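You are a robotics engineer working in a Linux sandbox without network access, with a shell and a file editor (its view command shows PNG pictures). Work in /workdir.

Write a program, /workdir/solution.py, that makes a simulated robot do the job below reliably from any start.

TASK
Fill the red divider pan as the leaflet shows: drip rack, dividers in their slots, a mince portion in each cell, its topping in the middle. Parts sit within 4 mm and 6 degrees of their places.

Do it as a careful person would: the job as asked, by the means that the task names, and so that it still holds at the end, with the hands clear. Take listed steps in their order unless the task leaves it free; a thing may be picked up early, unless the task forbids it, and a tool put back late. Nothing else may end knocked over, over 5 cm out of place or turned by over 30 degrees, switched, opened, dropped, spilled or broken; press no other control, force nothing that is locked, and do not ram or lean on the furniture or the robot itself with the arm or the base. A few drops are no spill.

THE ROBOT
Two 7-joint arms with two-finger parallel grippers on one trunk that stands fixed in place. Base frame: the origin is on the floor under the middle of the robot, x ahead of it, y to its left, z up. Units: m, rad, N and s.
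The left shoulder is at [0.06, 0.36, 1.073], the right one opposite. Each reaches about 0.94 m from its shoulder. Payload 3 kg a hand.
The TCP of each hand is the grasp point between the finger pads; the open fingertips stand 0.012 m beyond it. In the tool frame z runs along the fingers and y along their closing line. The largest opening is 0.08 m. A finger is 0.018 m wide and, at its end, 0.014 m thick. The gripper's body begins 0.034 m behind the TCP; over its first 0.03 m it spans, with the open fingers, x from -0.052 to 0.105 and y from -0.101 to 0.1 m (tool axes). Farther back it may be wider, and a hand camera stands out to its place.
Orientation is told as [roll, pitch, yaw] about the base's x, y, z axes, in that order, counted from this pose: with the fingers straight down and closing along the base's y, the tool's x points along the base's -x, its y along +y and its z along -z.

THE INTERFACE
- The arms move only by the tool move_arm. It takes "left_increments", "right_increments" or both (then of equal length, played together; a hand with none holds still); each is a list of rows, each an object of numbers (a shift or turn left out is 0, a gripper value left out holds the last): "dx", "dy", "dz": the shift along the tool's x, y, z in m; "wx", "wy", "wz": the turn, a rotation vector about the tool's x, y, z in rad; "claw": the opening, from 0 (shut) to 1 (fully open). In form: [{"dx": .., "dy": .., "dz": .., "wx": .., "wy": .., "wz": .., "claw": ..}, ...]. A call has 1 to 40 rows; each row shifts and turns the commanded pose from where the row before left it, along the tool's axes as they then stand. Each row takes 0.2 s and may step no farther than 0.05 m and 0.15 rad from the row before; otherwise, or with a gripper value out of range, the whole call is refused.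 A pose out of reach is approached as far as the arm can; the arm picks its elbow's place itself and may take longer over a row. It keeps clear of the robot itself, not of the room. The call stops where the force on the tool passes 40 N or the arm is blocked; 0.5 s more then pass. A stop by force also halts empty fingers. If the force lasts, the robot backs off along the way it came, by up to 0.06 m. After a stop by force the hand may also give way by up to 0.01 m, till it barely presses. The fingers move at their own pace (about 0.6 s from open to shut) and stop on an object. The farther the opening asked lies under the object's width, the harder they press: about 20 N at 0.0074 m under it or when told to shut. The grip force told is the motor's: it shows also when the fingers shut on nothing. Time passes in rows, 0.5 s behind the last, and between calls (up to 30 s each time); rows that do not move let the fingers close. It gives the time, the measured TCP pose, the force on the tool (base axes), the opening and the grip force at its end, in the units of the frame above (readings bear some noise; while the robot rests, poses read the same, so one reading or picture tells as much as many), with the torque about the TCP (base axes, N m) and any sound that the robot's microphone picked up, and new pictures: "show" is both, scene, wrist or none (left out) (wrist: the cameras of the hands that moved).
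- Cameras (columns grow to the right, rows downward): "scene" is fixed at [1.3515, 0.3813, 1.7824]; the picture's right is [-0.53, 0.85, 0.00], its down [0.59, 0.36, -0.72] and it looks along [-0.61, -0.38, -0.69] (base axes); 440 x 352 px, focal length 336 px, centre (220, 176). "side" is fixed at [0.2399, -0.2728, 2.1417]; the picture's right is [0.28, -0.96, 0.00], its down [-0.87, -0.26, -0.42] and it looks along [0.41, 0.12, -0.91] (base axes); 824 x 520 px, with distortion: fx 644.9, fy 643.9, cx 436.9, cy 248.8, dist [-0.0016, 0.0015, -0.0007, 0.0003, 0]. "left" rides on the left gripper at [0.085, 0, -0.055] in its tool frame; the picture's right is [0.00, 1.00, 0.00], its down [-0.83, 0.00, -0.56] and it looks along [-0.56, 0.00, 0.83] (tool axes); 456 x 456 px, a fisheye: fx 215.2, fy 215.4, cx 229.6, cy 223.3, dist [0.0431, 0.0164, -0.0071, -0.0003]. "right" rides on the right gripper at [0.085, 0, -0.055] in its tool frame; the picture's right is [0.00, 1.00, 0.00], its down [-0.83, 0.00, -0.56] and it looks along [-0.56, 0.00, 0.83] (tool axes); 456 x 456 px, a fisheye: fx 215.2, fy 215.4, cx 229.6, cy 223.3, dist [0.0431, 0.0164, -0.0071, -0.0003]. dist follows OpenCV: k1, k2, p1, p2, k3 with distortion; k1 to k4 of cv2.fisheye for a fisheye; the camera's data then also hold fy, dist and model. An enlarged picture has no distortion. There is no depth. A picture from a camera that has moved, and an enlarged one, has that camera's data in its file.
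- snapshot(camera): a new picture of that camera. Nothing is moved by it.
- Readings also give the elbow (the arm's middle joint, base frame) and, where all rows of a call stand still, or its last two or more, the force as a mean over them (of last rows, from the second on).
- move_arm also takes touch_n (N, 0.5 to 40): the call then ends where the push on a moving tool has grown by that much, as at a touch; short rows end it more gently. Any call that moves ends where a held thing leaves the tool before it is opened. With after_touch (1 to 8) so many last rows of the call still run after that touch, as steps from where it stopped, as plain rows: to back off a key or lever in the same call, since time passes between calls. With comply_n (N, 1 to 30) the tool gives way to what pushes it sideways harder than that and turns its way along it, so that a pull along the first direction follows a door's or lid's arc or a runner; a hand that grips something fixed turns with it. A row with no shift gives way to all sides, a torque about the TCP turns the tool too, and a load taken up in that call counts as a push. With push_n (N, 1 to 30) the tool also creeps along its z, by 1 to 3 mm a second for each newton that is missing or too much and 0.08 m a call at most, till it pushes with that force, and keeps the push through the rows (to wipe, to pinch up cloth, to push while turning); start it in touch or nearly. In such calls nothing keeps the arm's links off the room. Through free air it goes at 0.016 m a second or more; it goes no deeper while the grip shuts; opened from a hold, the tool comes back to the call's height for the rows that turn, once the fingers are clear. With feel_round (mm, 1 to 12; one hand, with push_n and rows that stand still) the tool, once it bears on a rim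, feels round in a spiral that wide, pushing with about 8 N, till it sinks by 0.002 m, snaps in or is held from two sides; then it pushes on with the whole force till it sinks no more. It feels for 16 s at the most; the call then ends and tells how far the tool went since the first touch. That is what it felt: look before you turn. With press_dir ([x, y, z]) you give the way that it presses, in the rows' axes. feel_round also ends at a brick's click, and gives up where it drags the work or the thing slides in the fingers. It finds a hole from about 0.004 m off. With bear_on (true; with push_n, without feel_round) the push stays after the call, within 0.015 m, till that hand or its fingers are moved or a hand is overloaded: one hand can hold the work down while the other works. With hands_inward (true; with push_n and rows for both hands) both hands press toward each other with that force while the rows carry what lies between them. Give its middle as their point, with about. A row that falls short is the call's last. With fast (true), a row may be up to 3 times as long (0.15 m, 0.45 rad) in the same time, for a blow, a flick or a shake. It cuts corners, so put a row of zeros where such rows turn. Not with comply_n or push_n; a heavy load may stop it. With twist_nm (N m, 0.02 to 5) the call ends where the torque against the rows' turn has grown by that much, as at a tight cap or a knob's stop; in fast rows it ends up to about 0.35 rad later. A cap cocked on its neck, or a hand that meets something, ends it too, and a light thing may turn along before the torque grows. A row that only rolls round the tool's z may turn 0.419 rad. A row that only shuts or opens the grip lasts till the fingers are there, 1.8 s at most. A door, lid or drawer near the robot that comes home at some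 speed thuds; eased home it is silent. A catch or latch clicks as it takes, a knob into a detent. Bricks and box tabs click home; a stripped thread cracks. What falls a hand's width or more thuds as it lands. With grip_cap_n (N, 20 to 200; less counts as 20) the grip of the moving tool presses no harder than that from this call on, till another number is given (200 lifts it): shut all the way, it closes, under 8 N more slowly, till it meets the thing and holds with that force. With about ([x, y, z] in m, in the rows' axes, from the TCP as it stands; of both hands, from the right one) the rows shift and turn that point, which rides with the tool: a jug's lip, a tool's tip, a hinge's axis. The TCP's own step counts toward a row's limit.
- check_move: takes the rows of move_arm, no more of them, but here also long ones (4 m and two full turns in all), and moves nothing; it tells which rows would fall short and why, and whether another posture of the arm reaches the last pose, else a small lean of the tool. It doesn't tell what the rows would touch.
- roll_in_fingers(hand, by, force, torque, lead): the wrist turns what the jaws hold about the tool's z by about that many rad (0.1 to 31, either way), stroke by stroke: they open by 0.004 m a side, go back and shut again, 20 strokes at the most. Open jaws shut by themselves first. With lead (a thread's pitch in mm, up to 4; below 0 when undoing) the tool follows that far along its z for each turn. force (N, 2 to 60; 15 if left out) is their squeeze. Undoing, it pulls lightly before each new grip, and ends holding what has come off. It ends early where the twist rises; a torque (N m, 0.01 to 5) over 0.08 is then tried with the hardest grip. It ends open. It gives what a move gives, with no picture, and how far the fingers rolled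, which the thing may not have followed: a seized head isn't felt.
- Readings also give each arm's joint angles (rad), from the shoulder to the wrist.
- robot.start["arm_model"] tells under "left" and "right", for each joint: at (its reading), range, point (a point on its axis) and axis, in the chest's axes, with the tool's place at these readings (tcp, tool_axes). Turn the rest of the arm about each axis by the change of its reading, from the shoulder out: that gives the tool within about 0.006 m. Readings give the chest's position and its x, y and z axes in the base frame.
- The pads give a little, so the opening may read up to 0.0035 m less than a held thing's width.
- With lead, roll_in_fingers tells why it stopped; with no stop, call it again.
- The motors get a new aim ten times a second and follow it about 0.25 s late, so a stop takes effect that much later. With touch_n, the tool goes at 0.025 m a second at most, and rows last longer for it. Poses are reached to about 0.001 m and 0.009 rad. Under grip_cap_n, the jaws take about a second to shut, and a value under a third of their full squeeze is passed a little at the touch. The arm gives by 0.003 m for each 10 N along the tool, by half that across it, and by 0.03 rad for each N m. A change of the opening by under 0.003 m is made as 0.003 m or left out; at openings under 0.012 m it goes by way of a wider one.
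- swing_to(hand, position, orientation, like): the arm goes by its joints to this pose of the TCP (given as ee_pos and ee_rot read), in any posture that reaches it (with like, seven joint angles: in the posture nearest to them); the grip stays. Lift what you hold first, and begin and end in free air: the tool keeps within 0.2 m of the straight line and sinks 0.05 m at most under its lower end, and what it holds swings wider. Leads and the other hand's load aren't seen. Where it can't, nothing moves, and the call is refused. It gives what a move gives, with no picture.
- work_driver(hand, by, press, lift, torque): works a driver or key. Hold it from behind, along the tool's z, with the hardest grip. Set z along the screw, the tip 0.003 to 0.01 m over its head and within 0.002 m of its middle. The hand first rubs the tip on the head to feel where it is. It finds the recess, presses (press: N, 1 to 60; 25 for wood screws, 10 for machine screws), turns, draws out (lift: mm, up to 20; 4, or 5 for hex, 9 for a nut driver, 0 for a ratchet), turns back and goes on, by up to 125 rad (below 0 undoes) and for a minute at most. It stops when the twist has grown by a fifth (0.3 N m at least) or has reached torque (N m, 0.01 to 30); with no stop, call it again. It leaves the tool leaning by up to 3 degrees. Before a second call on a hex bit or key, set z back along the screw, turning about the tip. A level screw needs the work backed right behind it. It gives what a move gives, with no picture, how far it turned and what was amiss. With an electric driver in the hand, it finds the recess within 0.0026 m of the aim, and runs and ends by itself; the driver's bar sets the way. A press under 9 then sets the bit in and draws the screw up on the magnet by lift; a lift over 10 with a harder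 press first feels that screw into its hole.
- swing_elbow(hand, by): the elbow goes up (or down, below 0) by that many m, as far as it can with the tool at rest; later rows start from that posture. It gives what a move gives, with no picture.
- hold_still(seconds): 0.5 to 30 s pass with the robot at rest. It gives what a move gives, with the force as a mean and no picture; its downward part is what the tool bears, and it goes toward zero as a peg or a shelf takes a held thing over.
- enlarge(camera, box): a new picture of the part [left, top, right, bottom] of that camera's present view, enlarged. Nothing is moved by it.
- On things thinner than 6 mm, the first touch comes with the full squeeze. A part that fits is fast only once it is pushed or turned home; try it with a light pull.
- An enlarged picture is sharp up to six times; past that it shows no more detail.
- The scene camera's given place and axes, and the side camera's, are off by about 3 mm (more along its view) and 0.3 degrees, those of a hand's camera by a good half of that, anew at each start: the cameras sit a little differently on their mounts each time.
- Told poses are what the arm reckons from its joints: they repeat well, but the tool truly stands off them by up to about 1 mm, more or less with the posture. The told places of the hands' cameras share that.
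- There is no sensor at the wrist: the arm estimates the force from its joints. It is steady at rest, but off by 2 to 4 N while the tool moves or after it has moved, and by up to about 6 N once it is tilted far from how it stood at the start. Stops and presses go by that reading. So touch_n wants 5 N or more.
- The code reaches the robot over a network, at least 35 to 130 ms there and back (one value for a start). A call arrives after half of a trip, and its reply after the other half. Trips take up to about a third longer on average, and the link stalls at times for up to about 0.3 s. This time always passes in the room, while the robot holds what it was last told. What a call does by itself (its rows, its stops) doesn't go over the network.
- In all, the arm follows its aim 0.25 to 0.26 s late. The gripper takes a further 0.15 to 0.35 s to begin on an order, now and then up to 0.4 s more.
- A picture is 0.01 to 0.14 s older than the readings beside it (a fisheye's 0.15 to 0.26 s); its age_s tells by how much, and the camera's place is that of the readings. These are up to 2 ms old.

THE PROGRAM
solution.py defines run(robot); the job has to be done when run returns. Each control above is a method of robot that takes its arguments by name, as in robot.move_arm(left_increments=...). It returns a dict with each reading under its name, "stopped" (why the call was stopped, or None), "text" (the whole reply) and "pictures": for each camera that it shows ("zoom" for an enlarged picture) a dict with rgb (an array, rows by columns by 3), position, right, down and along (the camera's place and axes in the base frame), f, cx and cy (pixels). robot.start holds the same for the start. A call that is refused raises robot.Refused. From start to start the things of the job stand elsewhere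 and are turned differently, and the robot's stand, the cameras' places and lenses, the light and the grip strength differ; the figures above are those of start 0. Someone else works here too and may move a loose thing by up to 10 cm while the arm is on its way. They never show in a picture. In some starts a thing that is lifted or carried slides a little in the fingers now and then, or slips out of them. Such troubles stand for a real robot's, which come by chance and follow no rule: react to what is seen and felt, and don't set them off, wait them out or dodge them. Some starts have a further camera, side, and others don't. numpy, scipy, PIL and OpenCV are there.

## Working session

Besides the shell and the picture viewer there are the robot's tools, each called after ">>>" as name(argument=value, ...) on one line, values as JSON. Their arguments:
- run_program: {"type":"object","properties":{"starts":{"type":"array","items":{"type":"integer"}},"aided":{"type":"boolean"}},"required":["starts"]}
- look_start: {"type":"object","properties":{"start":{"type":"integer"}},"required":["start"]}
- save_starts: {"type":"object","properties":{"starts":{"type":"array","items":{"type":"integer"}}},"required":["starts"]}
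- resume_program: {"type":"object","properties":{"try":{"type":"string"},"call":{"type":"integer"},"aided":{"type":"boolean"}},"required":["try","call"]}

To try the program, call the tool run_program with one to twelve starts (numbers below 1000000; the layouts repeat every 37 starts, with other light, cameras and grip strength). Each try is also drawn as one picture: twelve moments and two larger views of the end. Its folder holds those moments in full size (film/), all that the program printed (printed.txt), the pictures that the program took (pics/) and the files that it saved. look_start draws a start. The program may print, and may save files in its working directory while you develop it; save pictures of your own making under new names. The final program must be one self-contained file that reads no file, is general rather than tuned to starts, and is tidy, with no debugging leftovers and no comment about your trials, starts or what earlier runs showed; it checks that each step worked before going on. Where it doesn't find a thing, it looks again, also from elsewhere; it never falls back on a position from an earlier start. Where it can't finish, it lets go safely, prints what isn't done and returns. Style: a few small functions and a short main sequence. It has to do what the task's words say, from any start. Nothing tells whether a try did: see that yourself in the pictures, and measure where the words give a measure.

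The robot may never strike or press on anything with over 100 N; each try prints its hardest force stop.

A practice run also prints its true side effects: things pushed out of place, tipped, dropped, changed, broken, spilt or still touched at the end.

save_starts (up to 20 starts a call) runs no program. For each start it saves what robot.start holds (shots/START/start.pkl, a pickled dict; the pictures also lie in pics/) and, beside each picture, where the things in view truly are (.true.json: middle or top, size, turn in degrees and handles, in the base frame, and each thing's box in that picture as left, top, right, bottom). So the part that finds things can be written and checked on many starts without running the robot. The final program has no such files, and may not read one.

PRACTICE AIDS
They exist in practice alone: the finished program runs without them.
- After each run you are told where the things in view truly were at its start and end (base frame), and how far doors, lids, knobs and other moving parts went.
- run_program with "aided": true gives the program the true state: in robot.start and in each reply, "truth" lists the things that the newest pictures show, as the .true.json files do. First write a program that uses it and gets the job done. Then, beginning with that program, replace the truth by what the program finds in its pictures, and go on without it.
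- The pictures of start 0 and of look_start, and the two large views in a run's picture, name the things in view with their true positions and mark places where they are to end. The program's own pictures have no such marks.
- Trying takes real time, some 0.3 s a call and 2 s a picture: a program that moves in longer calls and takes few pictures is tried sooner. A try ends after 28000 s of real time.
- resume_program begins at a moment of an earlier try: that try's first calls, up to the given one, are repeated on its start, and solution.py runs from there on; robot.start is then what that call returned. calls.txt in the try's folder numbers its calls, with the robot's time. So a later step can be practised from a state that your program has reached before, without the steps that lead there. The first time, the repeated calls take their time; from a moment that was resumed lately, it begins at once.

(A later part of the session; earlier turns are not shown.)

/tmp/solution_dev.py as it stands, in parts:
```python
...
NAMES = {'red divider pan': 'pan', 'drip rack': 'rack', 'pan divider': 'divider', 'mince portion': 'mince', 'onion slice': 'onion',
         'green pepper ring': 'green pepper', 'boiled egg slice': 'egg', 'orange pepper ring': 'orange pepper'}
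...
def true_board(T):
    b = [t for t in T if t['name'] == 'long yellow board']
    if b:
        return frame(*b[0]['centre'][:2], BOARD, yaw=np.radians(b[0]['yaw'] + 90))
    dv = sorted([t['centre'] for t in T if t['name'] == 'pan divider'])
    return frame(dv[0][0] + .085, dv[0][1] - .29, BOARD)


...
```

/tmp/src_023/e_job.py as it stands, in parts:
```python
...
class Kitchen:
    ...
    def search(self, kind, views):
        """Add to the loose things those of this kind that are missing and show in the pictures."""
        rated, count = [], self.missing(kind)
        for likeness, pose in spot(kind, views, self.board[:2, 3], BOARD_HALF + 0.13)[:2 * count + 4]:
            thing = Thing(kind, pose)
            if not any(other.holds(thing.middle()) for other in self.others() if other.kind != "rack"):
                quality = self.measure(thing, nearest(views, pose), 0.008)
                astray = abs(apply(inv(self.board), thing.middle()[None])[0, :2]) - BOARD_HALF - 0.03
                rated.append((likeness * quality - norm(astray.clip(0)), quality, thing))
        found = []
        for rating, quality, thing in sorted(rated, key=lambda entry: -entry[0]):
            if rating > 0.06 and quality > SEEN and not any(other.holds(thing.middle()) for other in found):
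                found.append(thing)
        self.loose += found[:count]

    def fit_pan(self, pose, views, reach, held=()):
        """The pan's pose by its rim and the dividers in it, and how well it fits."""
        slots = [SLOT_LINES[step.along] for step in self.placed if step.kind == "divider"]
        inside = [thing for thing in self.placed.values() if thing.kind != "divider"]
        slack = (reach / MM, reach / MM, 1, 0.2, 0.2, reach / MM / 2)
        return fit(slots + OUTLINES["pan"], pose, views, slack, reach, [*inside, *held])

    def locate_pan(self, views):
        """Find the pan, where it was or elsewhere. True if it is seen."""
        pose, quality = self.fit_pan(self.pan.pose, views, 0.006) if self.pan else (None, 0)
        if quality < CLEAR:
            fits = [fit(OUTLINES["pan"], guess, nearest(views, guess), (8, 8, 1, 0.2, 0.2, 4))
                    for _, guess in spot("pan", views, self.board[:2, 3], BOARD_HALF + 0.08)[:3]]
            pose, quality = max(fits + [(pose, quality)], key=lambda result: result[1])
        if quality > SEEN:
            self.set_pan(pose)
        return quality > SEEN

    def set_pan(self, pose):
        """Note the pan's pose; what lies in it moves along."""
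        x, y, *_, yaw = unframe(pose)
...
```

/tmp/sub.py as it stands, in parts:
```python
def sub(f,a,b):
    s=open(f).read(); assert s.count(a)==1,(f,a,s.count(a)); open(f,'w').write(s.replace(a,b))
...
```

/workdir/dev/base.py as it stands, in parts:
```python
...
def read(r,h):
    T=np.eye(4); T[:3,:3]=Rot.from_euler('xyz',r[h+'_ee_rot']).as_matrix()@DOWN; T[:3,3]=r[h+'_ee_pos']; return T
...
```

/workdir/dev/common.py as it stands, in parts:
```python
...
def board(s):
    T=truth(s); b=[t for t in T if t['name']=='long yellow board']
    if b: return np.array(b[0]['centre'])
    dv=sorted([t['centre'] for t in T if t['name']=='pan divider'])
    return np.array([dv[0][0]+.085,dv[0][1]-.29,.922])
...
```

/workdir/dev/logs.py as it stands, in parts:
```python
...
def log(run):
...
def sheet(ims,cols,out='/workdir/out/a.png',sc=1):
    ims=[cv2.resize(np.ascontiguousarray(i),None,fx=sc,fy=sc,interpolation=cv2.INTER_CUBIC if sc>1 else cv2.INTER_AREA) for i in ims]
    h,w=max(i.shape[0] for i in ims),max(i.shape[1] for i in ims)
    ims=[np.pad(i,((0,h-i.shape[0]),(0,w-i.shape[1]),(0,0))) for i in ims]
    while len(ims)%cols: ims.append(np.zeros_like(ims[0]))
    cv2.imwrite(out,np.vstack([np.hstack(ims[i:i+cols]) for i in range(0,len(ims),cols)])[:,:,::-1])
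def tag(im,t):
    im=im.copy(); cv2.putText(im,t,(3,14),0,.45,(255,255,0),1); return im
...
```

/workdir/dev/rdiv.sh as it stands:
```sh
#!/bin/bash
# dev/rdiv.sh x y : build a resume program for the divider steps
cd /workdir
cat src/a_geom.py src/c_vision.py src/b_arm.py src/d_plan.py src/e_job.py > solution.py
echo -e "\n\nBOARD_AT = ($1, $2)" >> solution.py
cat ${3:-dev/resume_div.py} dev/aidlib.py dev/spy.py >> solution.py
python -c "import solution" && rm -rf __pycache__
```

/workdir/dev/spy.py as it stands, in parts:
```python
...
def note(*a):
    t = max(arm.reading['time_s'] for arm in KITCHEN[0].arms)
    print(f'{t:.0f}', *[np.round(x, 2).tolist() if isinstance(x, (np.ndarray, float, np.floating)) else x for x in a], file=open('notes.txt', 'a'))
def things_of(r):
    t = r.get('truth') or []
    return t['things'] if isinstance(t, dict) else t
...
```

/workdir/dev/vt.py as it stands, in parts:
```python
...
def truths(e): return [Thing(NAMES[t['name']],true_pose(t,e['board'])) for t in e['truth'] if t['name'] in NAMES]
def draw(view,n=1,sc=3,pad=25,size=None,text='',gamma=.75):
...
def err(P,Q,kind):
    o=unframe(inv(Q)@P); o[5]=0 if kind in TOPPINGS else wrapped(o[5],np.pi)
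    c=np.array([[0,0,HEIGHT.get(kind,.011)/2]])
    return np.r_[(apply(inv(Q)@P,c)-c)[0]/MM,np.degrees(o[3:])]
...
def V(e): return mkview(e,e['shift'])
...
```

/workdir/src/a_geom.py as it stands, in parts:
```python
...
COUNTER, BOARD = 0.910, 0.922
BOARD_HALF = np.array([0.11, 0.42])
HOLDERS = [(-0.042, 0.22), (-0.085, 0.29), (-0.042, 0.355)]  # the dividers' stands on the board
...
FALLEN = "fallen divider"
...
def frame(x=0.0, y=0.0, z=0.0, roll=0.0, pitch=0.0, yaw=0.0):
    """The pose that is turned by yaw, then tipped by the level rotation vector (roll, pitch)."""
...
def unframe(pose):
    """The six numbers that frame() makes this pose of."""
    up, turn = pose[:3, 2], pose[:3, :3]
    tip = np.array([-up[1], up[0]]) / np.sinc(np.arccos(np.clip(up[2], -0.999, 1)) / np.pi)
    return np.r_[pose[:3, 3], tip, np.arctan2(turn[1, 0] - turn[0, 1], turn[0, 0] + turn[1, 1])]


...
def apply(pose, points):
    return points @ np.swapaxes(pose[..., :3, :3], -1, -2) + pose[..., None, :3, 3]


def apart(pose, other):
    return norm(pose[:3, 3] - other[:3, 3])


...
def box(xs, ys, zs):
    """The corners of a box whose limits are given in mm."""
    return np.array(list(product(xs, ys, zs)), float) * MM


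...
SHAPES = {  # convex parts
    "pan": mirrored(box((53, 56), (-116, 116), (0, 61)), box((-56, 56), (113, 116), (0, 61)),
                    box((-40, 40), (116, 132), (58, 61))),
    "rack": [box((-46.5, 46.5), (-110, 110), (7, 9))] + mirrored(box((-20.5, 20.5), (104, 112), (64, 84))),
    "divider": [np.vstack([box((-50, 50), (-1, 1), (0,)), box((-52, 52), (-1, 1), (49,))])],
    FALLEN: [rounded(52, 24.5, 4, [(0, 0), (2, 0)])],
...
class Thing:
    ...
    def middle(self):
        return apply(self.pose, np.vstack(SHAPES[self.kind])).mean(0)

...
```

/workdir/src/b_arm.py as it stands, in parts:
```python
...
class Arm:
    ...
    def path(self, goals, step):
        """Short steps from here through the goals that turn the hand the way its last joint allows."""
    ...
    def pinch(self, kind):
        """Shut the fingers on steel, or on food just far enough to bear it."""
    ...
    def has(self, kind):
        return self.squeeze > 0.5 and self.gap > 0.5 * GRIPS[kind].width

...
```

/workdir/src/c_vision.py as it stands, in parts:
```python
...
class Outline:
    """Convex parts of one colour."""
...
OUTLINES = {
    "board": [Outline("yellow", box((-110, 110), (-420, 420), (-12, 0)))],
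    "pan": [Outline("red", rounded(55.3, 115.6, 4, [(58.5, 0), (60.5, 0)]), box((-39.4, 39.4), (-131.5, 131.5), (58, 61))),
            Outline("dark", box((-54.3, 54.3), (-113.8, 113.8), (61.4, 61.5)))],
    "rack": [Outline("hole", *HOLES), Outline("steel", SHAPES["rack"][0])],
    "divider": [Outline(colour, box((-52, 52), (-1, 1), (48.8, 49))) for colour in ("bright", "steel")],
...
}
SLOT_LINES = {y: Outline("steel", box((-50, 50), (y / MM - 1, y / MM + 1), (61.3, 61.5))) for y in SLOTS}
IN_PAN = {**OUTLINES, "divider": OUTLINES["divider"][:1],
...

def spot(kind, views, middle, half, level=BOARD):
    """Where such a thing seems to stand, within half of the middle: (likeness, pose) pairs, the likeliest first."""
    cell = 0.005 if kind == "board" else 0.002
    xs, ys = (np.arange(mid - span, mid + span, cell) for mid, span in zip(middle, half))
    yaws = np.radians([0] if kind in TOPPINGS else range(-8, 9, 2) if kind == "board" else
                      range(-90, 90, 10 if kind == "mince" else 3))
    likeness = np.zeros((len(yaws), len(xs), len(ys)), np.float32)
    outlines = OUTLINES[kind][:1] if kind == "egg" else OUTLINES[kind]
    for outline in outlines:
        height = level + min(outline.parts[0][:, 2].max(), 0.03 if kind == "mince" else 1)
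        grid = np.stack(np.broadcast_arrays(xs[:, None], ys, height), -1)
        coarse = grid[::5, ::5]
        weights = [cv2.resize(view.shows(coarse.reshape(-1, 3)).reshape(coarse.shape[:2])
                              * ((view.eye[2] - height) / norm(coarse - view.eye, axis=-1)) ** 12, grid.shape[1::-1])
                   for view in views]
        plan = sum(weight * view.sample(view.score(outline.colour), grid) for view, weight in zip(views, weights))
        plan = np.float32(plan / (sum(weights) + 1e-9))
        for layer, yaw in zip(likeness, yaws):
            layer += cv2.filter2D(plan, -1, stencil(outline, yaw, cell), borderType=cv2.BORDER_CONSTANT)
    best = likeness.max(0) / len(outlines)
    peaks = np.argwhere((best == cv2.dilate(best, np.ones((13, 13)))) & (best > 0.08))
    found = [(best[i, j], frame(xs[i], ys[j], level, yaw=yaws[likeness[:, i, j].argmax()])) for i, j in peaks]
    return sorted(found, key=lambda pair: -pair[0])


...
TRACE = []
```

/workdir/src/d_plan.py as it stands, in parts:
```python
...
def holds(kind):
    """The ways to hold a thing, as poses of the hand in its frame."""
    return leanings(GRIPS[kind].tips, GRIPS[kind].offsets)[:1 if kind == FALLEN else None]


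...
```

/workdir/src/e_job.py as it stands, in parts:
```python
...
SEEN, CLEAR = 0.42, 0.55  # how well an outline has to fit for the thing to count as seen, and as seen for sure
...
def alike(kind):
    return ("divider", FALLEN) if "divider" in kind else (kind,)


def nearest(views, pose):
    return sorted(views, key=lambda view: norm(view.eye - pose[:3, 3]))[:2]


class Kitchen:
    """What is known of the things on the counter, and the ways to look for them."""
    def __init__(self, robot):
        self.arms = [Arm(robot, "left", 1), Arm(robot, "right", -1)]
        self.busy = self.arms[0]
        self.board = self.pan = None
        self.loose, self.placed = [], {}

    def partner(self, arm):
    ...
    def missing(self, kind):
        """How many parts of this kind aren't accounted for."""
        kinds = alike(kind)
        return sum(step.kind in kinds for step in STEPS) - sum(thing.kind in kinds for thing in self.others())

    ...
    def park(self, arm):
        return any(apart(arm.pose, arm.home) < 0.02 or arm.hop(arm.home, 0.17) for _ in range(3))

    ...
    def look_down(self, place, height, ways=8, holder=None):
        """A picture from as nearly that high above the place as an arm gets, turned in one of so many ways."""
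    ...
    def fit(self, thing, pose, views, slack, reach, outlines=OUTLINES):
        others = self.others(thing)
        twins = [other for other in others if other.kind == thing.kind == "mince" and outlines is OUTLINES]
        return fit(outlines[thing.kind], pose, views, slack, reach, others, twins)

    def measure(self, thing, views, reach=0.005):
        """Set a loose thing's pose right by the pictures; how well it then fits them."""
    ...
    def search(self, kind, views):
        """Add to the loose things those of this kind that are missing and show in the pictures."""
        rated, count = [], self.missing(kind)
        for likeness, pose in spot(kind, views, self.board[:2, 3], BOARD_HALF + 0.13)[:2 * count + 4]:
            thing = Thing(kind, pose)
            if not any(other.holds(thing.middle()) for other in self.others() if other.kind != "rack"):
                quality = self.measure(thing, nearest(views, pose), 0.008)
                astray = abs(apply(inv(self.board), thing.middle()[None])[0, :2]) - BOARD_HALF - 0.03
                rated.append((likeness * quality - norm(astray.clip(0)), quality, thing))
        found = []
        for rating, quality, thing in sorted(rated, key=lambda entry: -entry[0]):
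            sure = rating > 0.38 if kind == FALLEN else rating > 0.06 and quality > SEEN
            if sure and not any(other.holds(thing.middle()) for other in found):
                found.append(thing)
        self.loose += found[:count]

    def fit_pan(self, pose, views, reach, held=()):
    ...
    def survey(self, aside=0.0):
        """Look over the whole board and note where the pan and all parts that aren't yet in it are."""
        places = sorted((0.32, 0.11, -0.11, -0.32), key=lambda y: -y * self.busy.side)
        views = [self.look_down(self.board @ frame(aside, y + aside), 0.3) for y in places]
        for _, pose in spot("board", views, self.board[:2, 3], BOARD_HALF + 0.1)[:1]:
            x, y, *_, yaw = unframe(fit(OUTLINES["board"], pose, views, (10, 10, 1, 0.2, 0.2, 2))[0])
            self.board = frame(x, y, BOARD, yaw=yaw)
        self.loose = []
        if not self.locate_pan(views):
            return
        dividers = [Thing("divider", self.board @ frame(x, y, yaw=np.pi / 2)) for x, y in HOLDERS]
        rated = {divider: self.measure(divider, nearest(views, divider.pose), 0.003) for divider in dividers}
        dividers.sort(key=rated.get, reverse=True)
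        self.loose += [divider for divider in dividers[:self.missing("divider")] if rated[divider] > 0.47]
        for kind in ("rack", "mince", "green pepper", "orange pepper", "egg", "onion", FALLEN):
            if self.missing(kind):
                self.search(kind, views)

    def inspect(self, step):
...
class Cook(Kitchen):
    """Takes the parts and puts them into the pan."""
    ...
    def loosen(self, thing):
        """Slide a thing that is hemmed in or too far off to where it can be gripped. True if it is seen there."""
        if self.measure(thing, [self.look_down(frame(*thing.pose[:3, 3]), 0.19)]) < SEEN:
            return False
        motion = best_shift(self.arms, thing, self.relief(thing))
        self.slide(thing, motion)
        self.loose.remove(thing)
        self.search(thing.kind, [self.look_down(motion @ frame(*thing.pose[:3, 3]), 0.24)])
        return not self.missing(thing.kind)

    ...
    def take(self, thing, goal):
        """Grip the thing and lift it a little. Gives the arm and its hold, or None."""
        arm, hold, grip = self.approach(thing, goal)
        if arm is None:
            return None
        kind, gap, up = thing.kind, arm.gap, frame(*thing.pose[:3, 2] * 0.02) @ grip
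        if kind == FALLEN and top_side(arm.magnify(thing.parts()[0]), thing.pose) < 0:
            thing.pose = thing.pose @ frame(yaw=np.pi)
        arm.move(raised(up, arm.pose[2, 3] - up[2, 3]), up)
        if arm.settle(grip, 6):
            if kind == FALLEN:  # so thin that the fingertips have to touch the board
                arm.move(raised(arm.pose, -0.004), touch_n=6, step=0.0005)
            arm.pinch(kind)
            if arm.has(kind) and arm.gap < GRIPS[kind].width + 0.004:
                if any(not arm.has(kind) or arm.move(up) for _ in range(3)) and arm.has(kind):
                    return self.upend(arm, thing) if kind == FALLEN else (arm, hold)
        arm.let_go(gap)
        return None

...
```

```bash
cd /workdir; cat > dev/resume_side.py <<'E'
def run(robot):
    cook = Cook(robot); cook.now = 'divider'
    key = min(BOARDS, key=lambda b: min(norm(np.array(t['centre'][:2]) - b) for t in things_of(robot.start) + [dict(centre=(9, 9))] if t.get('name', 'long yellow board') == 'long yellow board'))
    cook.board = frame(*key, BOARD)
    cook.look_down(cook.board @ frame(0, .25), .3)
    T = things_of(cook.busy.reading); cook.board = true_board(T)
    cook.survey()
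    seats = [cook.board @ frame(x, y, yaw=np.pi / 2) for x, y in HOLDERS]
    for t in T:
        if NAMES.get(t['name']) == 'divider':
            pose = frame(*t['centre'][:2], BOARD, yaw=np.radians(t['yaw']))
            if min(apart(pose, s) for s in seats) > .006 and t['centre'][2] < .9585:
                note('STRAY', t)
                for p in (pose, seats[0]):
                    for y in (-.07, .07, -.11, .11): cook.look_down(p @ frame(y=y), .19)
    for arm in cook.arms: cook.park(arm)
BOARDS = [(.7677, .0616), (.565, .062), (.7165, .1615), (.5997, .0346)]
E
dev/rdiv.sh 0 0 dev/resume_side.py
```

```text
(no output)
```

>>> resume_program(try="032_start77", call=68, aided=true)

```text
start 77: the program ran to its end; ended at 293 s after 32 calls; force stops 0; side effects: none; picture: runs/033_start77/film.png
truly, at the start (base frame, m): red divider pan middle [0.79, 0.085, 0.953], turned -90.0 degrees; drip rack middle [0.845, 0.45, 0.96], turned -108.0 degrees; pan divider middle [0.723, 0.415, 0.946], turned -90.0 degrees; pan divider middle [0.723, 0.28, 0.946], turned -90.0 degrees; pan divider middle [0.68, 0.35, 0.946], turned -90.0 degrees; mince portion middle [0.896, -0.087, 0.937], turned -9.0 degrees; onion slice middle [0.669, -0.284, 0.927], turned -14.0 degrees; mince portion middle [0.815, -0.178, 0.943], turned -93.0 degrees; green pepper ring middle [0.705, -0.102, 0.927], turned -90.0 degrees; mince portion middle [0.848, -0.28, 0.943], turned 34.0 degrees; boiled egg slice middle [0.642, -0.084, 0.923], turned 9.0 degrees; mince portion middle [0.674, -0.382, 0.937], turned 82.0 degrees; orange pepper ring middle [0.676, -0.168, 0.927], turned 20.0 degrees; long yellow board middle [0.765, 0.06, 0.922], turned -90.0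 degrees; trivet middle [0.725, -0.53, 0.919], turned -85.0 degrees
truly, at the end (base frame, m): red divider pan middle [0.79, 0.085, 0.953], turned -90.0 degrees; drip rack middle [0.789, 0.084, 0.968], turned 90.0 degrees; pan divider middle [0.723, 0.415, 0.946], turned -90.0 degrees; pan divider middle [0.705, 0.232, 0.946], turned -60.0 degrees; pan divider middle [0.68, 0.35, 0.946], turned -90.0 degrees; mince portion middle [0.896, -0.087, 0.937], turned -9.0 degrees; onion slice middle [0.669, -0.284, 0.927], turned -14.0 degrees; mince portion middle [0.815, -0.178, 0.943], turned -93.0 degrees; green pepper ring middle [0.705, -0.102, 0.927], turned -90.0 degrees; mince portion middle [0.848, -0.28, 0.943], turned 34.0 degrees; boiled egg slice middle [0.642, -0.084, 0.923], turned 9.0 degrees; mince portion middle [0.674, -0.381, 0.937], turned 82.0 degrees; orange pepper ring middle [0.676, -0.168, 0.927], turned 20.0 degrees
```

>>> resume_program(try="032_start78", call=66, aided=true)

```text
start 78: the program ran to its end; ended at 243 s after 27 calls; force stops 0; side effects: none; picture: runs/034_start78/film.png
truly, at the start (base frame, m): red divider pan middle [0.566, 0.032, 0.953], turned 178.0 degrees; drip rack middle [0.615, 0.36, 0.964], turned -90.0 degrees; pan divider middle [0.523, 0.415, 0.946], turned -90.0 degrees; pan divider middle [0.523, 0.28, 0.946], turned -90.0 degrees; pan divider middle [0.48, 0.35, 0.946], turned -90.0 degrees; mince portion middle [0.615, -0.102, 0.943], turned -88.0 degrees; onion slice middle [0.505, -0.254, 0.927], turned -90.0 degrees; mince portion middle [0.56, -0.18, 0.943], turned 107.0 degrees; green pepper ring middle [0.486, -0.068, 0.927], turned 12.0 degrees; mince portion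 middle [0.615, -0.254, 0.943], turned -89.0 degrees; boiled egg slice middle [0.461, -0.33, 0.927], turned 38.0 degrees; mince portion middle [0.615, -0.33, 0.943], turned -91.0 degrees; orange pepper ring middle [0.44, -0.199, 0.922], turned -82.0 degrees; long yellow board middle [0.565, 0.06, 0.922], turned -90.0 degrees; trivet middle [0.525, -0.53, 0.919], turned -85.0 degrees; loaf tin middle [0.874, 0.07, 0.948], turned -118.0 degrees
truly, at the end (base frame, m): red divider pan middle [0.566, 0.032, 0.953], turned 178.0 degrees; drip rack middle [0.567, 0.031, 0.968], turned 178.0 degrees; pan divider middle [0.523, 0.415, 0.946], turned -90.0 degrees; pan divider middle [0.521, 0.256, 0.958], turned -90.0 degrees; pan divider middle [0.48, 0.35, 0.946], turned -90.0 degrees; mince portion middle [0.615, -0.102, 0.943], turned -88.0 degrees; onion slice middle [0.505, -0.254, 0.927], turned -90.0 degrees; mince portion middle [0.56, -0.18, 0.943], turned 107.0 degrees; green pepper ring middle [0.486, -0.068, 0.927], turned 12.0 degrees; mince portion middle [0.615, -0.254, 0.943], turned -89.0 degrees; boiled egg slice middle [0.461, -0.33, 0.927], turned 38.0 degrees; mince portion middle [0.615, -0.33, 0.943], turned -91.0 degrees; orange pepper ring middle [0.44, -0.199, 0.922], turned -82.0 degrees; trivet middle [0.525, -0.53, 0.919], turned -85.0 degrees
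```

>>> resume_program(try="032_start79", call=59, aided=true)

```text
start 79: the program ran to its end; ended at 223 s after 27 calls; force stops 0; side effects: none; picture: runs/035_start79/film.png
truly, at the start (base frame, m): red divider pan middle [0.74, 0.185, 0.953], turned -90.0 degrees; drip rack middle [0.765, 0.46, 0.964], turned -90.0 degrees; pan divider middle [0.673, 0.515, 0.946], turned -90.0 degrees; pan divider middle [0.673, 0.38, 0.946], turned -90.0 degrees; pan divider middle [0.63, 0.45, 0.946], turned -90.0 degrees; mince portion middle [0.765, -0.002, 0.943], turned -88.0 degrees; onion slice middle [0.594, -0.173, 0.923], turned 32.0 degrees; mince portion middle [0.765, -0.078, 0.943], turned -93.0 degrees; green pepper ring middle [0.643, 0.116, 0.927], turned 155.0 degrees; mince portion middle [0.765, -0.154, 0.943], turned -89.0 degrees; boiled egg slice middle [0.638, -0.241, 0.927], turned -5.0 degrees; mince portion middle [0.765, -0.23, 0.943], turned -91.0 degrees; orange pepper ring middle [0.629, -0.058, 0.927], turned 16.0 degrees; long yellow board middle [0.715, 0.16, 0.922], turned -90.0 degrees
truly, at the end (base frame, m): red divider pan middle [0.74, 0.186, 0.953], turned -90.0 degrees; drip rack middle [0.74, 0.186, 0.968], turned -90.0 degrees; pan divider middle [0.673, 0.515, 0.946], turned -90.0 degrees; pan divider middle [0.741, 0.24, 0.959], turned 0.0 degrees; pan divider middle [0.63, 0.436, 0.958], turned -86.0 degrees; mince portion middle [0.765, -0.002, 0.943], turned -88.0 degrees; onion slice middle [0.594, -0.173, 0.923], turned 32.0 degrees; mince portion middle [0.765, -0.078, 0.943], turned -93.0 degrees; green pepper ring middle [0.643, 0.116, 0.927], turned 155.0 degrees; mince portion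 middle [0.765, -0.154, 0.943], turned -89.0 degrees; boiled egg slice middle [0.638, -0.241, 0.927], turned -5.0 degrees; mince portion middle [0.765, -0.23, 0.943], turned -91.0 degrees; orange pepper ring middle [0.629, -0.058, 0.927], turned 16.0 degrees; trivet middle [0.675, -0.43, 0.919], turned -85.0 degrees
```

>>> resume_program(try="032_start80", call=43, aided=true)

```text
start 80: the program ran to its end; ended at 189 s after 29 calls; force stops 0; side effects: none; picture: runs/036_start80/film.png
truly, at the start (base frame, m): red divider pan middle [0.623, 0.058, 0.953], turned -90.0 degrees; drip rack middle [0.65, 0.333, 0.964], turned -90.0 degrees; pan divider middle [0.558, 0.388, 0.946], turned -90.0 degrees; pan divider middle [0.558, 0.253, 0.946], turned -90.0 degrees; pan divider middle [0.515, 0.324, 0.946], turned -90.0 degrees; mince portion middle [0.518, -0.173, 0.943], turned -131.0 degrees; onion slice middle [0.681, -0.126, 0.927], turned 140.0 degrees; mince portion middle [0.688, -0.205, 0.943], turned 101.0 degrees; green pepper ring middle [0.498, 0.057, 0.927], turned -2.0 degrees; mince portion middle [0.646, -0.281, 0.943], turned -89.0 degrees; boiled egg slice middle [0.512, -0.365, 0.927], turned 30.0 degrees; mince portion middle [0.646, -0.357, 0.943], turned -91.0 degrees; orange pepper ring middle [0.497, -0.087, 0.927], turned 115.0 degrees; long yellow board middle [0.598, 0.033, 0.922], turned -90.0 degrees
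truly, at the end (base frame, m): red divider pan middle [0.623, 0.058, 0.953], turned -90.0 degrees; drip rack middle [0.624, 0.058, 0.968], turned -90.0 degrees; pan divider middle [0.558, 0.388, 0.946], turned -90.0 degrees; pan divider middle [0.509, 0.208, 0.923], turned -76.0 degrees; pan divider middle [0.515, 0.324, 0.946], turned -90.0 degrees; mince portion middle [0.518, -0.173, 0.943], turned -131.0 degrees; onion slice middle [0.681, -0.126, 0.927], turned 140.0 degrees; mince portion middle [0.688, -0.205, 0.943], turned 101.0 degrees; green pepper ring middle [0.498, 0.057, 0.927], turned -2.0 degrees; mince portion middle [0.646, -0.281, 0.943], turned -89.0 degrees; boiled egg slice middle [0.512, -0.365, 0.927], turned 30.0 degrees; mince portion middle [0.646, -0.357, 0.943], turned -91.0 degrees; orange pepper ring middle [0.497, -0.087, 0.927], turned 115.0 degrees; trivet middle [0.575, -0.58, 0.919], turned -85.0 degrees
```

```bash
cd /workdir; python - <<'E'
import sys; sys.path.insert(0,'dev')
from logs import *
ims=[]
for r in ('033_start77','034_start78','035_start79','036_start80'):
    L=log(r); print(r,len(L),[e['label'] for e in L]); n=len(L)-8
    ims+=[tag(L[n+i]['pic']['rgb'][40:330,60:400],f'{r[9:]}:{n+i}') for i in (0,1,2,3,4)]
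sheet(ims,5)
E
```

```text
033_start77 13 ['look', 'survey', 'survey', 'survey', 'survey', 'look', 'look', 'look', 'look', 'look', 'look', 'look', 'look']
034_start78 13 ['look', 'survey', 'survey', 'survey', 'survey', 'look', 'look', 'look', 'look', 'look', 'look', 'look', 'look']
035_start79 13 ['look', 'survey', 'survey', 'survey', 'survey', 'look', 'look', 'look', 'look', 'look', 'look', 'look', 'look']
036_start80 13 ['look', 'survey', 'survey', 'survey', 'survey', 'look', 'look', 'look', 'look', 'look', 'look', 'look', 'look']
```

View /workdir/out/a.png

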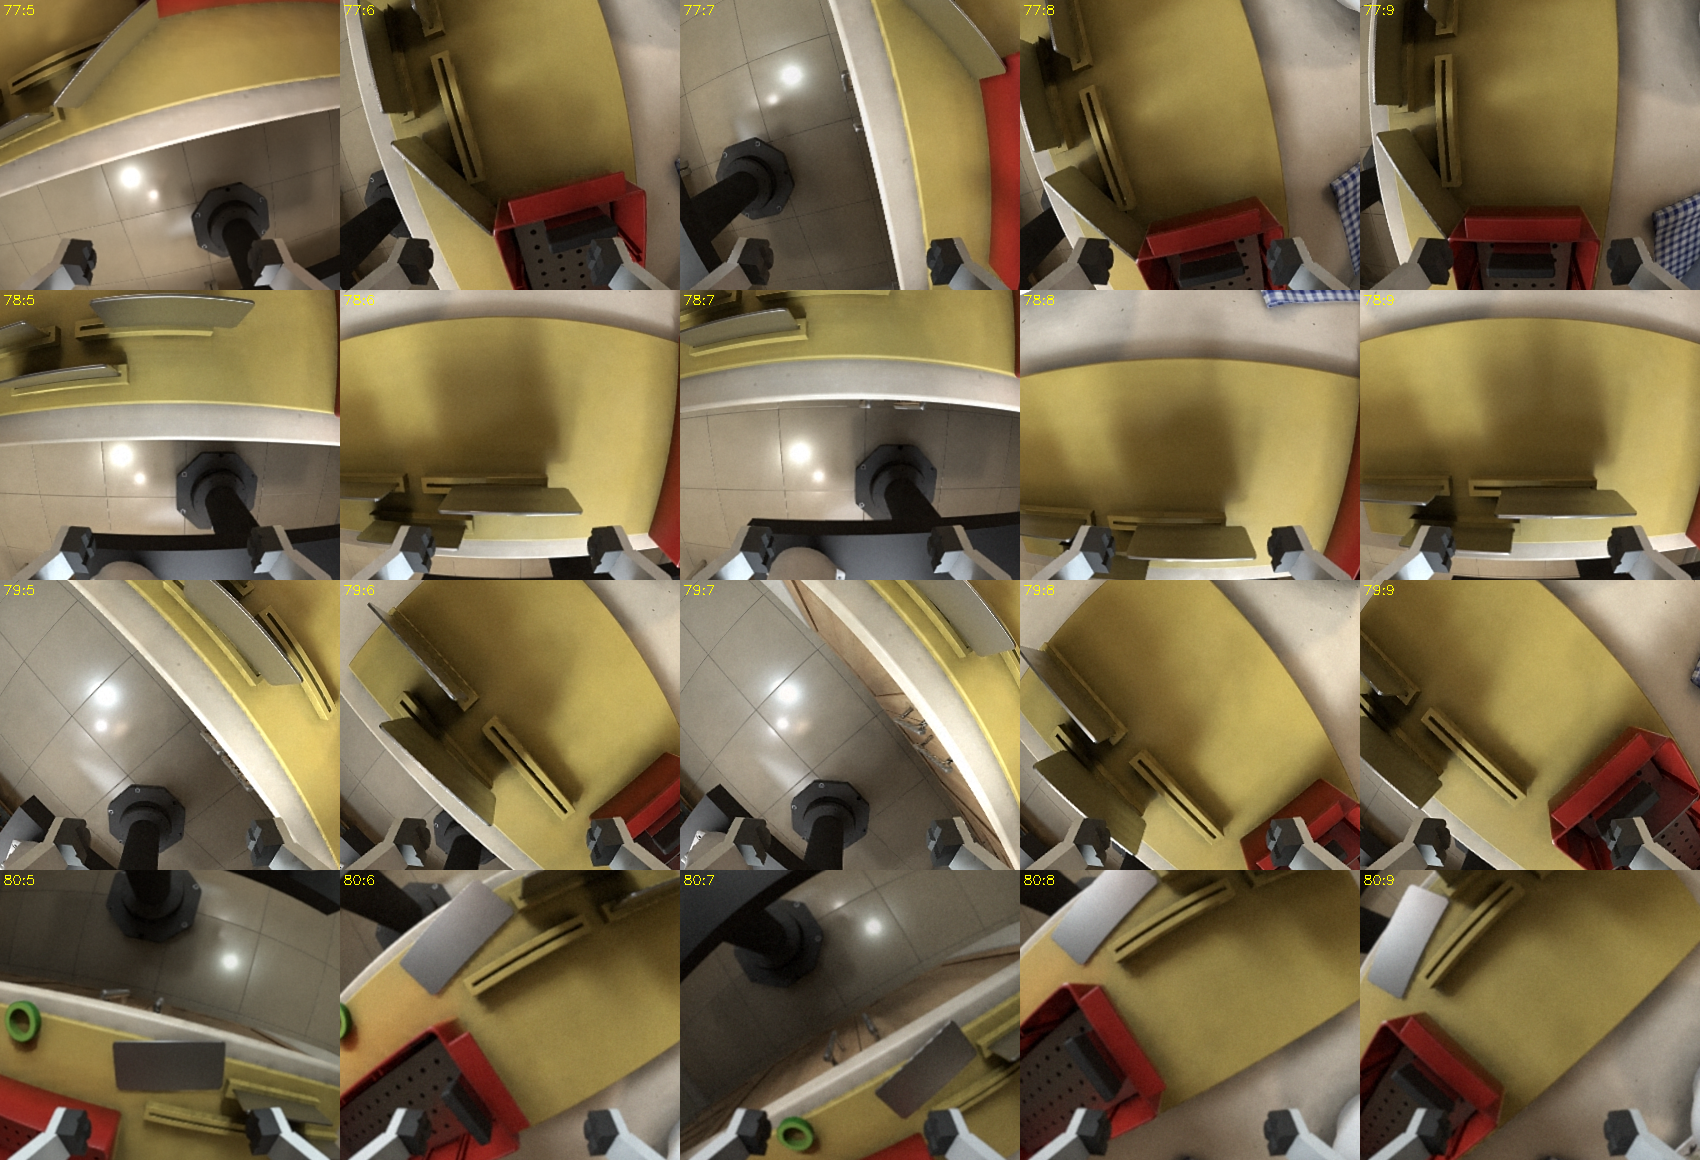

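```bash
cd /workdir; cat > dev/t_stand.py <<'E'
exec(open('dev/vt.py').read())
import sys
FACE=np.vstack([box((-50,50),(-1,1),(0,)),box((-52,52),(-1,1),(49,))])
variants={'top':OUTLINES['divider'],
 'top+dark':[*OUTLINES['divider'],Outline('dark',FACE)],
 'top+steel':[*OUTLINES['divider'],Outline('steel',FACE)],
 'br+dark':[OUTLINES['divider'][0],Outline('dark',FACE)],
 }
ims=[]
for run in ('033_start77','034_start78','035_start79'):
    L=log(run); e=L[6]; seats=[e['board']@frame(x,y,yaw=np.pi/2) for x,y in HOLDERS]
    T=[t.pose for t in truths(L[0]) if t.kind=='divider']; true=max([t for t in T if t[2,3]<.9345],key=lambda p:min(apart(p,s) for s in seats))
    others=[Thing(*t) for t in e['things'] if t[0]!='divider']+[Thing('divider',t) for t in T if t is not true]
    for name,out in variants.items():
      for tag_,views,base in (('stray',[V(L[5]),V(L[6])],true),('seat0',[V(L[9]),V(L[10])],seats[0])):
        if tag_=='seat0' and run=='034_start78': continue
        res=[]
        for dx,dy in ((.01,.004),(-.012,-.004),(0,0)):
            x,y,*_,yaw=unframe(base); g=frame(x,y,BOARD,yaw=yaw)@frame(dx,dy,yaw=dy*6)
            fits=[fit(out,g@frame(x,0,z),views,(10,5,3,3,3,4),.005,others) for x in (-.012,0,.012) for z in (0,.012)]
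            P,q=max(fits,key=lambda r:r[1]); res.append('%.2f %s'%(q,err(P,base,'divider').round(0).astype(int).tolist()))
        print(run[9:],tag_,name.ljust(10),*res)
        if name=='top+dark' and tag_=='stray':
            TRACE.clear(); fit(out,P,views,(10,5,3,3,3,4),.002,others); ims+=[draw(v,3,size=420) for v in views]
sheet(ims,4)
E
python dev/t_stand.py
```

```text
77 stray top        0.76 [2, 0, -1, 0, 0, 1] 0.76 [0, 0, -1, 0, 0, 1] 0.76 [4, 0, -1, 0, 0, 1]
77 seat0 top        0.27 [2, 8, -15, 1, -7, 3] 0.24 [-33, -4, -5, 0, -1, -7] 0.24 [4, -5, -7, 1, 0, -2]
77 stray top+dark   0.61 [-1, 1, -1, 4, 0, 1] 0.61 [-2, 0, -1, 1, -1, 1] 0.61 [-1, 1, -1, 4, 0, 1]
77 seat0 top+dark   0.28 [1, 6, 9, -8, 0, 0] 0.32 [-1, -4, 8, 16, 0, 0] 0.33 [13, -4, 8, 16, 0, 0]
77 stray top+steel  0.64 [3, 0, 0, 1, 0, 1] 0.64 [3, 0, -1, 0, 0, 1] 0.64 [3, 0, -1, 0, 0, 1]
77 seat0 top+steel  0.22 [12, 8, -11, -4, -10, 3] 0.23 [0, -6, 5, 9, -2, -2] 0.22 [-2, -4, -4, 3, 1, 0]
77 stray br+dark    0.53 [-1, 2, -2, 4, 0, 1] 0.53 [-2, 0, -2, 1, 1, 1] 0.53 [-1, 1, -2, 3, 0, 1]
77 seat0 br+dark    0.33 [-1, 6, 9, -7, 0, 0] 0.44 [0, -4, 8, 16, 0, 0] 0.44 [0, -4, 8, 16, 0, 0]
78 stray top        0.75 [2, 0, 0, 0, 0, -1] 0.76 [1, 0, 0, 0, 0, -1] 0.75 [2, 0, 0, 0, 0, -1]
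78 stray top+dark   0.63 [-1, 1, 0, 3, 0, -1] 0.63 [0, 1, 0, 3, 0, -1] 0.63 [0, 1, 0, 3, 0, -1]
78 stray top+steel  0.69 [-1, 0, 0, 0, 0, -1] 0.69 [-1, 0, 0, 0, 0, -1] 0.69 [-1, 0, 0, 0, 0, -1]
78 stray br+dark    0.60 [0, 1, -2, 2, -1, -1] 0.59 [-1, 1, -2, 2, -1, -1] 0.61 [-1, 1, -2, 2, -1, -1]
79 stray top        0.59 [2, 1, 1, 0, 0, 0] 0.59 [1, 1, 1, 0, 0, 0] 0.59 [1, 1, 1, 0, 0, 0]
79 seat0 top        0.26 [6, 10, -5, -1, -1, 2] 0.26 [7, -7, -8, 0, -3, 0] 0.27 [5, -7, -9, 1, -1, 1]
79 stray top+dark   0.55 [0, 1, 1, 0, 0, 0] 0.54 [0, 0, 0, -3, 0, 0] 0.55 [-1, -1, 1, -4, 0, 0]
79 seat0 top+dark   0.33 [-3, 8, 8, -17, 1, 0] 0.32 [1, -7, 8, 19, 0, 0] 0.25 [-1, 2, 10, -3, 0, 0]
79 stray top+steel  0.58 [0, 1, 1, 0, 0, 0] 0.57 [0, 1, 1, 0, 0, 0] 0.58 [0, 1, 1, 0, 0, 0]
79 seat0 top+steel  0.23 [23, 8, -4, -5, 1, 0] 0.21 [4, -6, -7, 4, -5, 0] 0.23 [3, -3, -8, 9, -3, 1]
79 stray br+dark    0.56 [0, 0, 0, -2, -1, 1] 0.57 [0, 0, -1, -3, 0, 0] 0.56 [0, 0, 0, -2, -1, 1]
79 seat0 br+dark    0.41 [9, 8, 8, -18, 0, 0] 0.43 [1, -7, 8, 19, 0, 0] 0.31 [-1, 2, 10, -3, 0, 0]
```

```bash
cd /workdir; cat dev/sub.py; grep -n "level" src/*.py | grep -v "levels\|levelled" | head -20; python - <<'E'
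exec(open('dev/sub.py').read())
sub(C,', borderType=cv2.BORDER_CONSTANT)',')')
sub(C,'def spot(kind, views, middle, half, level=BOARD):','def spot(kind, views, middle, half, level=BOARD):')
sub(C,'''SLOT_LINES =''','''FROM_ASIDE = {**OUTLINES, "divider": [*OUTLINES["divider"], Outline("steel", *SHAPES["divider"])]}
SLOT_LINES =''')
E
cat > dev/t_hunt.py <<'E'
exec(open('dev/vt.py').read())
import sys,glob
class R: start={}
def kitchen(e):
    k=Kitchen(R); k.board=e['board']
    T=[Thing(*t) for t in e['things']]; k.pan=[t for t in T if t.kind=='pan'][0]; k.loose=[t for t in T if t.kind not in('pan',FALLEN)]
    return k
cases=[('032_start80',11),('032_start80',16),('032_start80',21),('032_start77',17),('032_start78',17),('032_start79',14),('023_start63',17),('023_start66',11),('023_start67',17),('023_start69',17)]
cases+=[(r[5:],2) for r in sorted(glob.glob('runs/021_*')+glob.glob('runs/023_*'))]
for run,i0 in cases:
    L=log(run); idx=range(i0,i0+4); views=[V(L[i]) for i in idx]; k=kitchen(L[idx[-1]+1])
    seats=[k.board@frame(x,y) for x,y in HOLDERS]
    tr={tuple(t['centre']) for i in idx for t in L[i]['truth'] if NAMES.get(t['name'])=='divider'}
    stray=[np.array(c) for c in tr if c[2]<.9585 and min(norm(c[:2]-s[:2,3]) for s in seats)>.008 or c[2]<.94]
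    k.loose=[t for t in k.loose if t.kind!='divider' or min(norm(c-t.middle()) for c in tr)<.008]
    out=[]
    for kind in (FALLEN,'divider'):
        for lk,pose in spot(kind,views,k.board[:2,3],BOARD_HALF+.08)[:10]:
            th=Thing(kind,pose)
            if any(o.holds(th.middle()) for o in k.others()): continue
            q=k.measure(th,sorted(views,key=lambda v:norm(v.eye-pose[:3,3]))[:2],.008)
            out.append((lk*q,'%s%s %.2f*%.2f@%s'%('TRUE ' if any(norm(c[:2]-pose[:2,3])<.02 for c in stray) else '',kind[:1],lk,q,(apply(inv(k.board),pose[None,:3,3])[0,:2]*1000).astype(int).tolist())))
    print(run[9:],len(stray),*[o[1] for o in sorted(out,reverse=True)[:4]],sep=' | ')
E
python dev/t_hunt.py
```

```text
def sub(f,a,b):
    s=open(f).read(); assert s.count(a)==1,(f,a,s.count(a)); open(f,'w').write(s.replace(a,b))
A,B,C,D,J=('/workdir/src/%s.py'%n for n in ('a_geom','b_arm','c_vision','d_plan','e_job'))
src/a_geom.py:32:    """The pose that is turned by yaw, then tipped by the level rotation vector (roll, pitch)."""
src/c_vision.py:222:def spot(kind, views, middle, half, level=BOARD):
src/c_vision.py:231:        height = level + min(outline.parts[0][:, 2].max(), 0.03 if kind == "mince" else 1)
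src/c_vision.py:243:    found = [(best[i, j], frame(xs[i], ys[j], level, yaw=yaws[likeness[:, i, j].argmax()])) for i, j in peaks]
src/c_vision.py:264:    return next((frame(x, y, level, yaw=yaw) for level in (BOARD, COUNTER) if abs(z - level) < 0.003), pose)
src/d_plan.py:14:            level = low + share * (high - low) if len(part) == 8 else part * (1, 1, share)
src/d_plan.py:15:            xs, ys = (np.linspace(a, b, int((b - a) / 0.006) + 2) for a, b in zip(level.min(0)[:2], level.max(0)[:2]))
src/d_plan.py:17:            points += product(xs[[0, -1]] if flank else xs, ys, level[:1, 2])
src/d_plan.py:173:        places = np.array([frame(*(x, y) + share * way, level, yaw=yaw) for share, level in stages])
80 | 1 | TRUE f 0.52*0.64@[-90, 173] | f 0.37*0.44@[-131, -52] | f 0.34*0.39@[159, -363] | f 0.32*0.34@[14, 442]
80 | 1 | TRUE f 0.49*0.55@[-88, 171] | f 0.35*0.41@[133, -305] | f 0.38*0.38@[161, -361] | f 0.35*0.37@[161, -297]
80 | 1 | TRUE f 0.52*0.70@[-90, 173] | f 0.35*0.40@[-131, -50] | f 0.32*0.38@[-134, -278] | f 0.33*0.36@[160, -363]
77 | 1 | TRUE d 0.54*0.66@[-57, 164] | f 0.43*0.45@[131, -250] | f 0.43*0.43@[133, -50] | f 0.41*0.44@[1, -448]
78 | 1 | TRUE d 0.53*0.72@[-47, 198] | f 0.37*0.48@[134, -368] | f 0.38*0.41@[135, -248] | f 0.39*0.39@[162, -342]
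79 | 1 | TRUE d 0.36*0.59@[-91, 282] | f 0.38*0.41@[159, -342] | f 0.38*0.40@[131, -368] | f 0.35*0.42@[159, -278]
63 | 1 | TRUE f 0.67*0.85@[-65, 210] | f 0.36*0.39@[159, -346] | f 0.35*0.39@[-132, -47] | f 0.35*0.35@[131, -250]
66 | 1 | TRUE f 0.72*0.90@[-22, 207] | f 0.37*0.58@[-16, 179] | f 0.37*0.43@[160, -279] | f 0.35*0.38@[179, -341]
67 | 1 | TRUE f 0.83*0.96@[8, 227] | f 0.39*0.44@[159, -288] | f 0.35*0.50@[-131, 112] | f 0.35*0.50@[-132, -31]
69 | 1 | TRUE f 0.60*0.82@[-75, 261] | f 0.40*0.46@[161, -370] | f 0.38*0.46@[160, -306] | f 0.39*0.45@[132, 139]
49 | 0 | d 0.36*0.59@[-85, 288] | d 0.28*0.46@[151, -496] | f 0.31*0.39@[-131, 94] | f 0.31*0.37@[132, 87]
50 | 0 | d 0.45*0.32@[-45, 277] | f 0.36*0.39@[161, -353] | f 0.34*0.41@[-133, -112] | f 0.34*0.39@[-134, 19]
55 | 0 | f 0.35*0.66@[58, 267] | f 0.35*0.67@[34, 217] | f 0.36*0.43@[-133, 148] | f 0.37*0.41@[159, -342]
56 | 0 | f 0.41*0.81@[25, 241] | f 0.36*0.84@[25, 261] | f 0.43*0.59@[194, 495] | f 0.37*0.43@[160, -380]
57 | 0 | f 0.41*0.44@[26, 241] | f 0.33*0.53@[44, 213] | f 0.38*0.45@[159, -276] | f 0.38*0.42@[133, -368]
59 | 0 | f 0.40*0.87@[24, 241] | f 0.37*0.75@[25, 357] | d 0.35*0.56@[-85, 286] | f 0.39*0.39@[160, -359]
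60 | 0 | f 0.37*0.42@[160, -341] | f 0.36*0.39@[132, -367] | f 0.32*0.44@[131, 80] | f 0.33*0.41@[160, -277]
61 | 0 | f 0.39*0.48@[47, 218] | f 0.40*0.44@[162, -339] | f 0.40*0.41@[132, -365] | f 0.34*0.43@[-133, 0]
62 | 0 | f 0.38*0.92@[25, 358] | d 0.35*0.55@[-86, 287] | f 0.39*0.44@[162, -339] | f 0.40*0.40@[134, -13]
63 | 0 | f 0.40*0.87@[24, 241] | d 0.35*0.59@[-85, 286] | f 0.37*0.45@[72, 239] | d 0.43*0.37@[-43, 292]
64 | 0 | f 0.39*0.92@[25, 244] | f 0.33*0.92@[25, 264] | f 0.40*0.44@[73, 242] | f 0.37*0.37@[132, -87]
65 | 0 | f 0.47*0.53@[35, 322] | d 0.38*0.59@[-86, 287] | f 0.44*0.40@[61, 350] | f 0.40*0.45@[162, -339]
41 | 0 | f 0.38*0.42@[-131, -130] | f 0.39*0.40@[134, -245] | f 0.38*0.40@[162, -339] | f 0.36*0.42@[160, -275]
57 | 0 | f 0.37*0.44@[159, -276] | f 0.38*0.44@[161, -342] | f 0.37*0.42@[133, -368] | f 0.34*0.43@[-133, 168]
61 | 0 | f 0.40*0.89@[25, 358] | f 0.44*0.73@[25, 240] | d 0.43*0.54@[-44, 279] | f 0.41*0.44@[162, -339]
62 | 0 | f 0.38*0.92@[25, 358] | f 0.42*0.62@[25, 242] | f 0.42*0.41@[134, -213] | f 0.37*0.46@[-133, -324]
63 | 0 | f 0.39*0.93@[24, 241] | f 0.34*0.84@[46, 211] | f 0.34*0.43@[-132, -47] | f 0.36*0.39@[72, 239]
64 | 0 | f 0.36*0.90@[24, 358] | f 0.33*0.89@[25, 264] | f 0.40*0.45@[73, 242] | d 0.45*0.37@[-42, 281]
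66 | 0 | f 0.40*0.76@[23, 242] | f 0.36*0.82@[25, 356] | f 0.39*0.42@[160, -277] | f 0.34*0.44@[-131, -150]
67 | 0 | d 0.41*0.54@[-43, 294] | f 0.34*0.54@[-132, -167] | f 0.35*0.50@[-132, -31] | f 0.34*0.51@[-131, 112]
69 | 0 | f 0.39*0.86@[25, 357] | f 0.41*0.69@[25, 241] | f 0.40*0.48@[159, -302] | f 0.41*0.46@[160, -368]
70 | 0 | f 0.38*0.40@[160, -341] | f 0.35*0.39@[132, -367] | d 0.42*0.30@[-44, 281] | f 0.35*0.33@[132, -245]
71 | 0 | f 0.42*0.56@[22, 302] | f 0.40*0.45@[52, 320] | d 0.40*0.46@[-43, 279] | f 0.34*0.41@[-132, -131]
72 | 0 | f 0.36*0.46@[-132, 117] | f 0.36*0.42@[-131, -28] | f 0.38*0.39@[162, -339] | f 0.37*0.39@[132, -245]
```

```bash
cd /workdir; python - <<'E'
exec(open('dev/sub.py').read())
sub(J,'''        self.loose, self.placed = [], {}
''','''        self.loose, self.placed, self.stocked = [], {}, HOLDERS
''')
sub(J,'''            sure = rating > 0.38 if kind == FALLEN else rating > 0.06 and quality > SEEN
            if sure and not any(other.holds(thing.middle()) for other in found):
                found.append(thing)
        self.loose += found[:count]
''','''            if rating > 0.06 and quality > SEEN and not any(other.holds(thing.middle()) for other in found):
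                found.append(thing)
        self.loose += found[:count]

    def hunt(self, views):
        """Look from both sides at what seems likeliest to be a missing divider, be it lying or standing."""
        guesses = [(likeness, Thing(kind, pose)) for kind in alike("divider")
                   for likeness, pose in spot(kind, views, self.board[:2, 3], BOARD_HALF + 0.08)[:10]]
        rated = {thing: likeness * self.measure(thing, nearest(views, thing.pose), 0.008) for likeness, thing in guesses
                 if not any(other.holds(thing.middle() + (0, 0, 0.008)) for other in self.others())}
        for thing in sorted(rated, key=rated.get, reverse=True)[:2]:
            x, y, *_, yaw = unframe(thing.pose)
            foot = frame(x, y, BOARD, yaw=yaw)
            sides = [self.look_down(foot @ frame(y=aside), 0.19) for aside in (-0.07, 0.07)]
            if thing.kind == FALLEN:
                quality = self.measure(thing, sides)
            else:
                fits = [self.fit(thing, foot @ frame(along, z=height), sides, (10, 5, 3, 3, 3, 4), 0.005, FROM_ASIDE)
                        for along in (-0.012, 0, 0.012) for height in (0, 0.012)]
                thing.pose, quality = max(fits, key=lambda result: result[1])
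            TRACE.append(quality)
            if quality > 0.5:
                return self.loose.append(thing)
''')
sub(J,'''        dividers = [Thing("divider", self.board @ frame(x, y, yaw=np.pi / 2)) for x, y in HOLDERS]
        rated = {divider: self.measure(divider, nearest(views, divider.pose), 0.003) for divider in dividers}
        dividers.sort(key=rated.get, reverse=True)
        self.loose += [divider for divider in dividers[:self.missing("divider")] if rated[divider] > 0.47]
        for kind in ("rack", "mince", "green pepper", "orange pepper", "egg", "onion", FALLEN):
            if self.missing(kind):
                self.search(kind, views)
''','''        dividers = [Thing("divider", self.board @ frame(x, y, yaw=np.pi / 2)) for x, y in self.stocked]
        self.loose += [thing for thing in dividers if self.measure(thing, nearest(views, thing.pose), 0.003) > SEEN]
        for kind in ("rack", "mince", "green pepper", "orange pepper", "egg", "onion"):
            if self.missing(kind):
                self.search(kind, views)
        if self.missing("divider"):
            self.hunt(views)
''')
sub(J,'''        self.search(thing.kind, [self.look_down(motion @ frame(*thing.pose[:3, 3]), 0.24)])
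        return''','''        views = [self.look_down(motion @ frame(*thing.pose[:3, 3]), 0.24)]
        self.hunt(views) if thing.kind == FALLEN else self.search(thing.kind, views)
        return''')
sub(J,'''            arm.pinch(kind)
            if arm.has(kind) and arm.gap <''','''            arm.pinch(kind)
            self.stocked = [(x, y) for x, y in self.stocked if apart(self.board @ frame(x, y), thing.pose) > 0.02]
            if arm.has(kind) and arm.gap <''')
E
grep -n "def put" -A32 src/e_job.py | head -5; grep -h "SURVEY" runs/0[12]*/notes.txt | grep -c divider
```

```text
314:    def put(self, arm, thing, hold, step, stopover=None):
315-        """Carry the thing to its place, or to the stopover, and let it go there. False if it is lost on the way."""
316-        kind, into_pan = thing.kind, stopover is None
317-
318-        def release():
151
```

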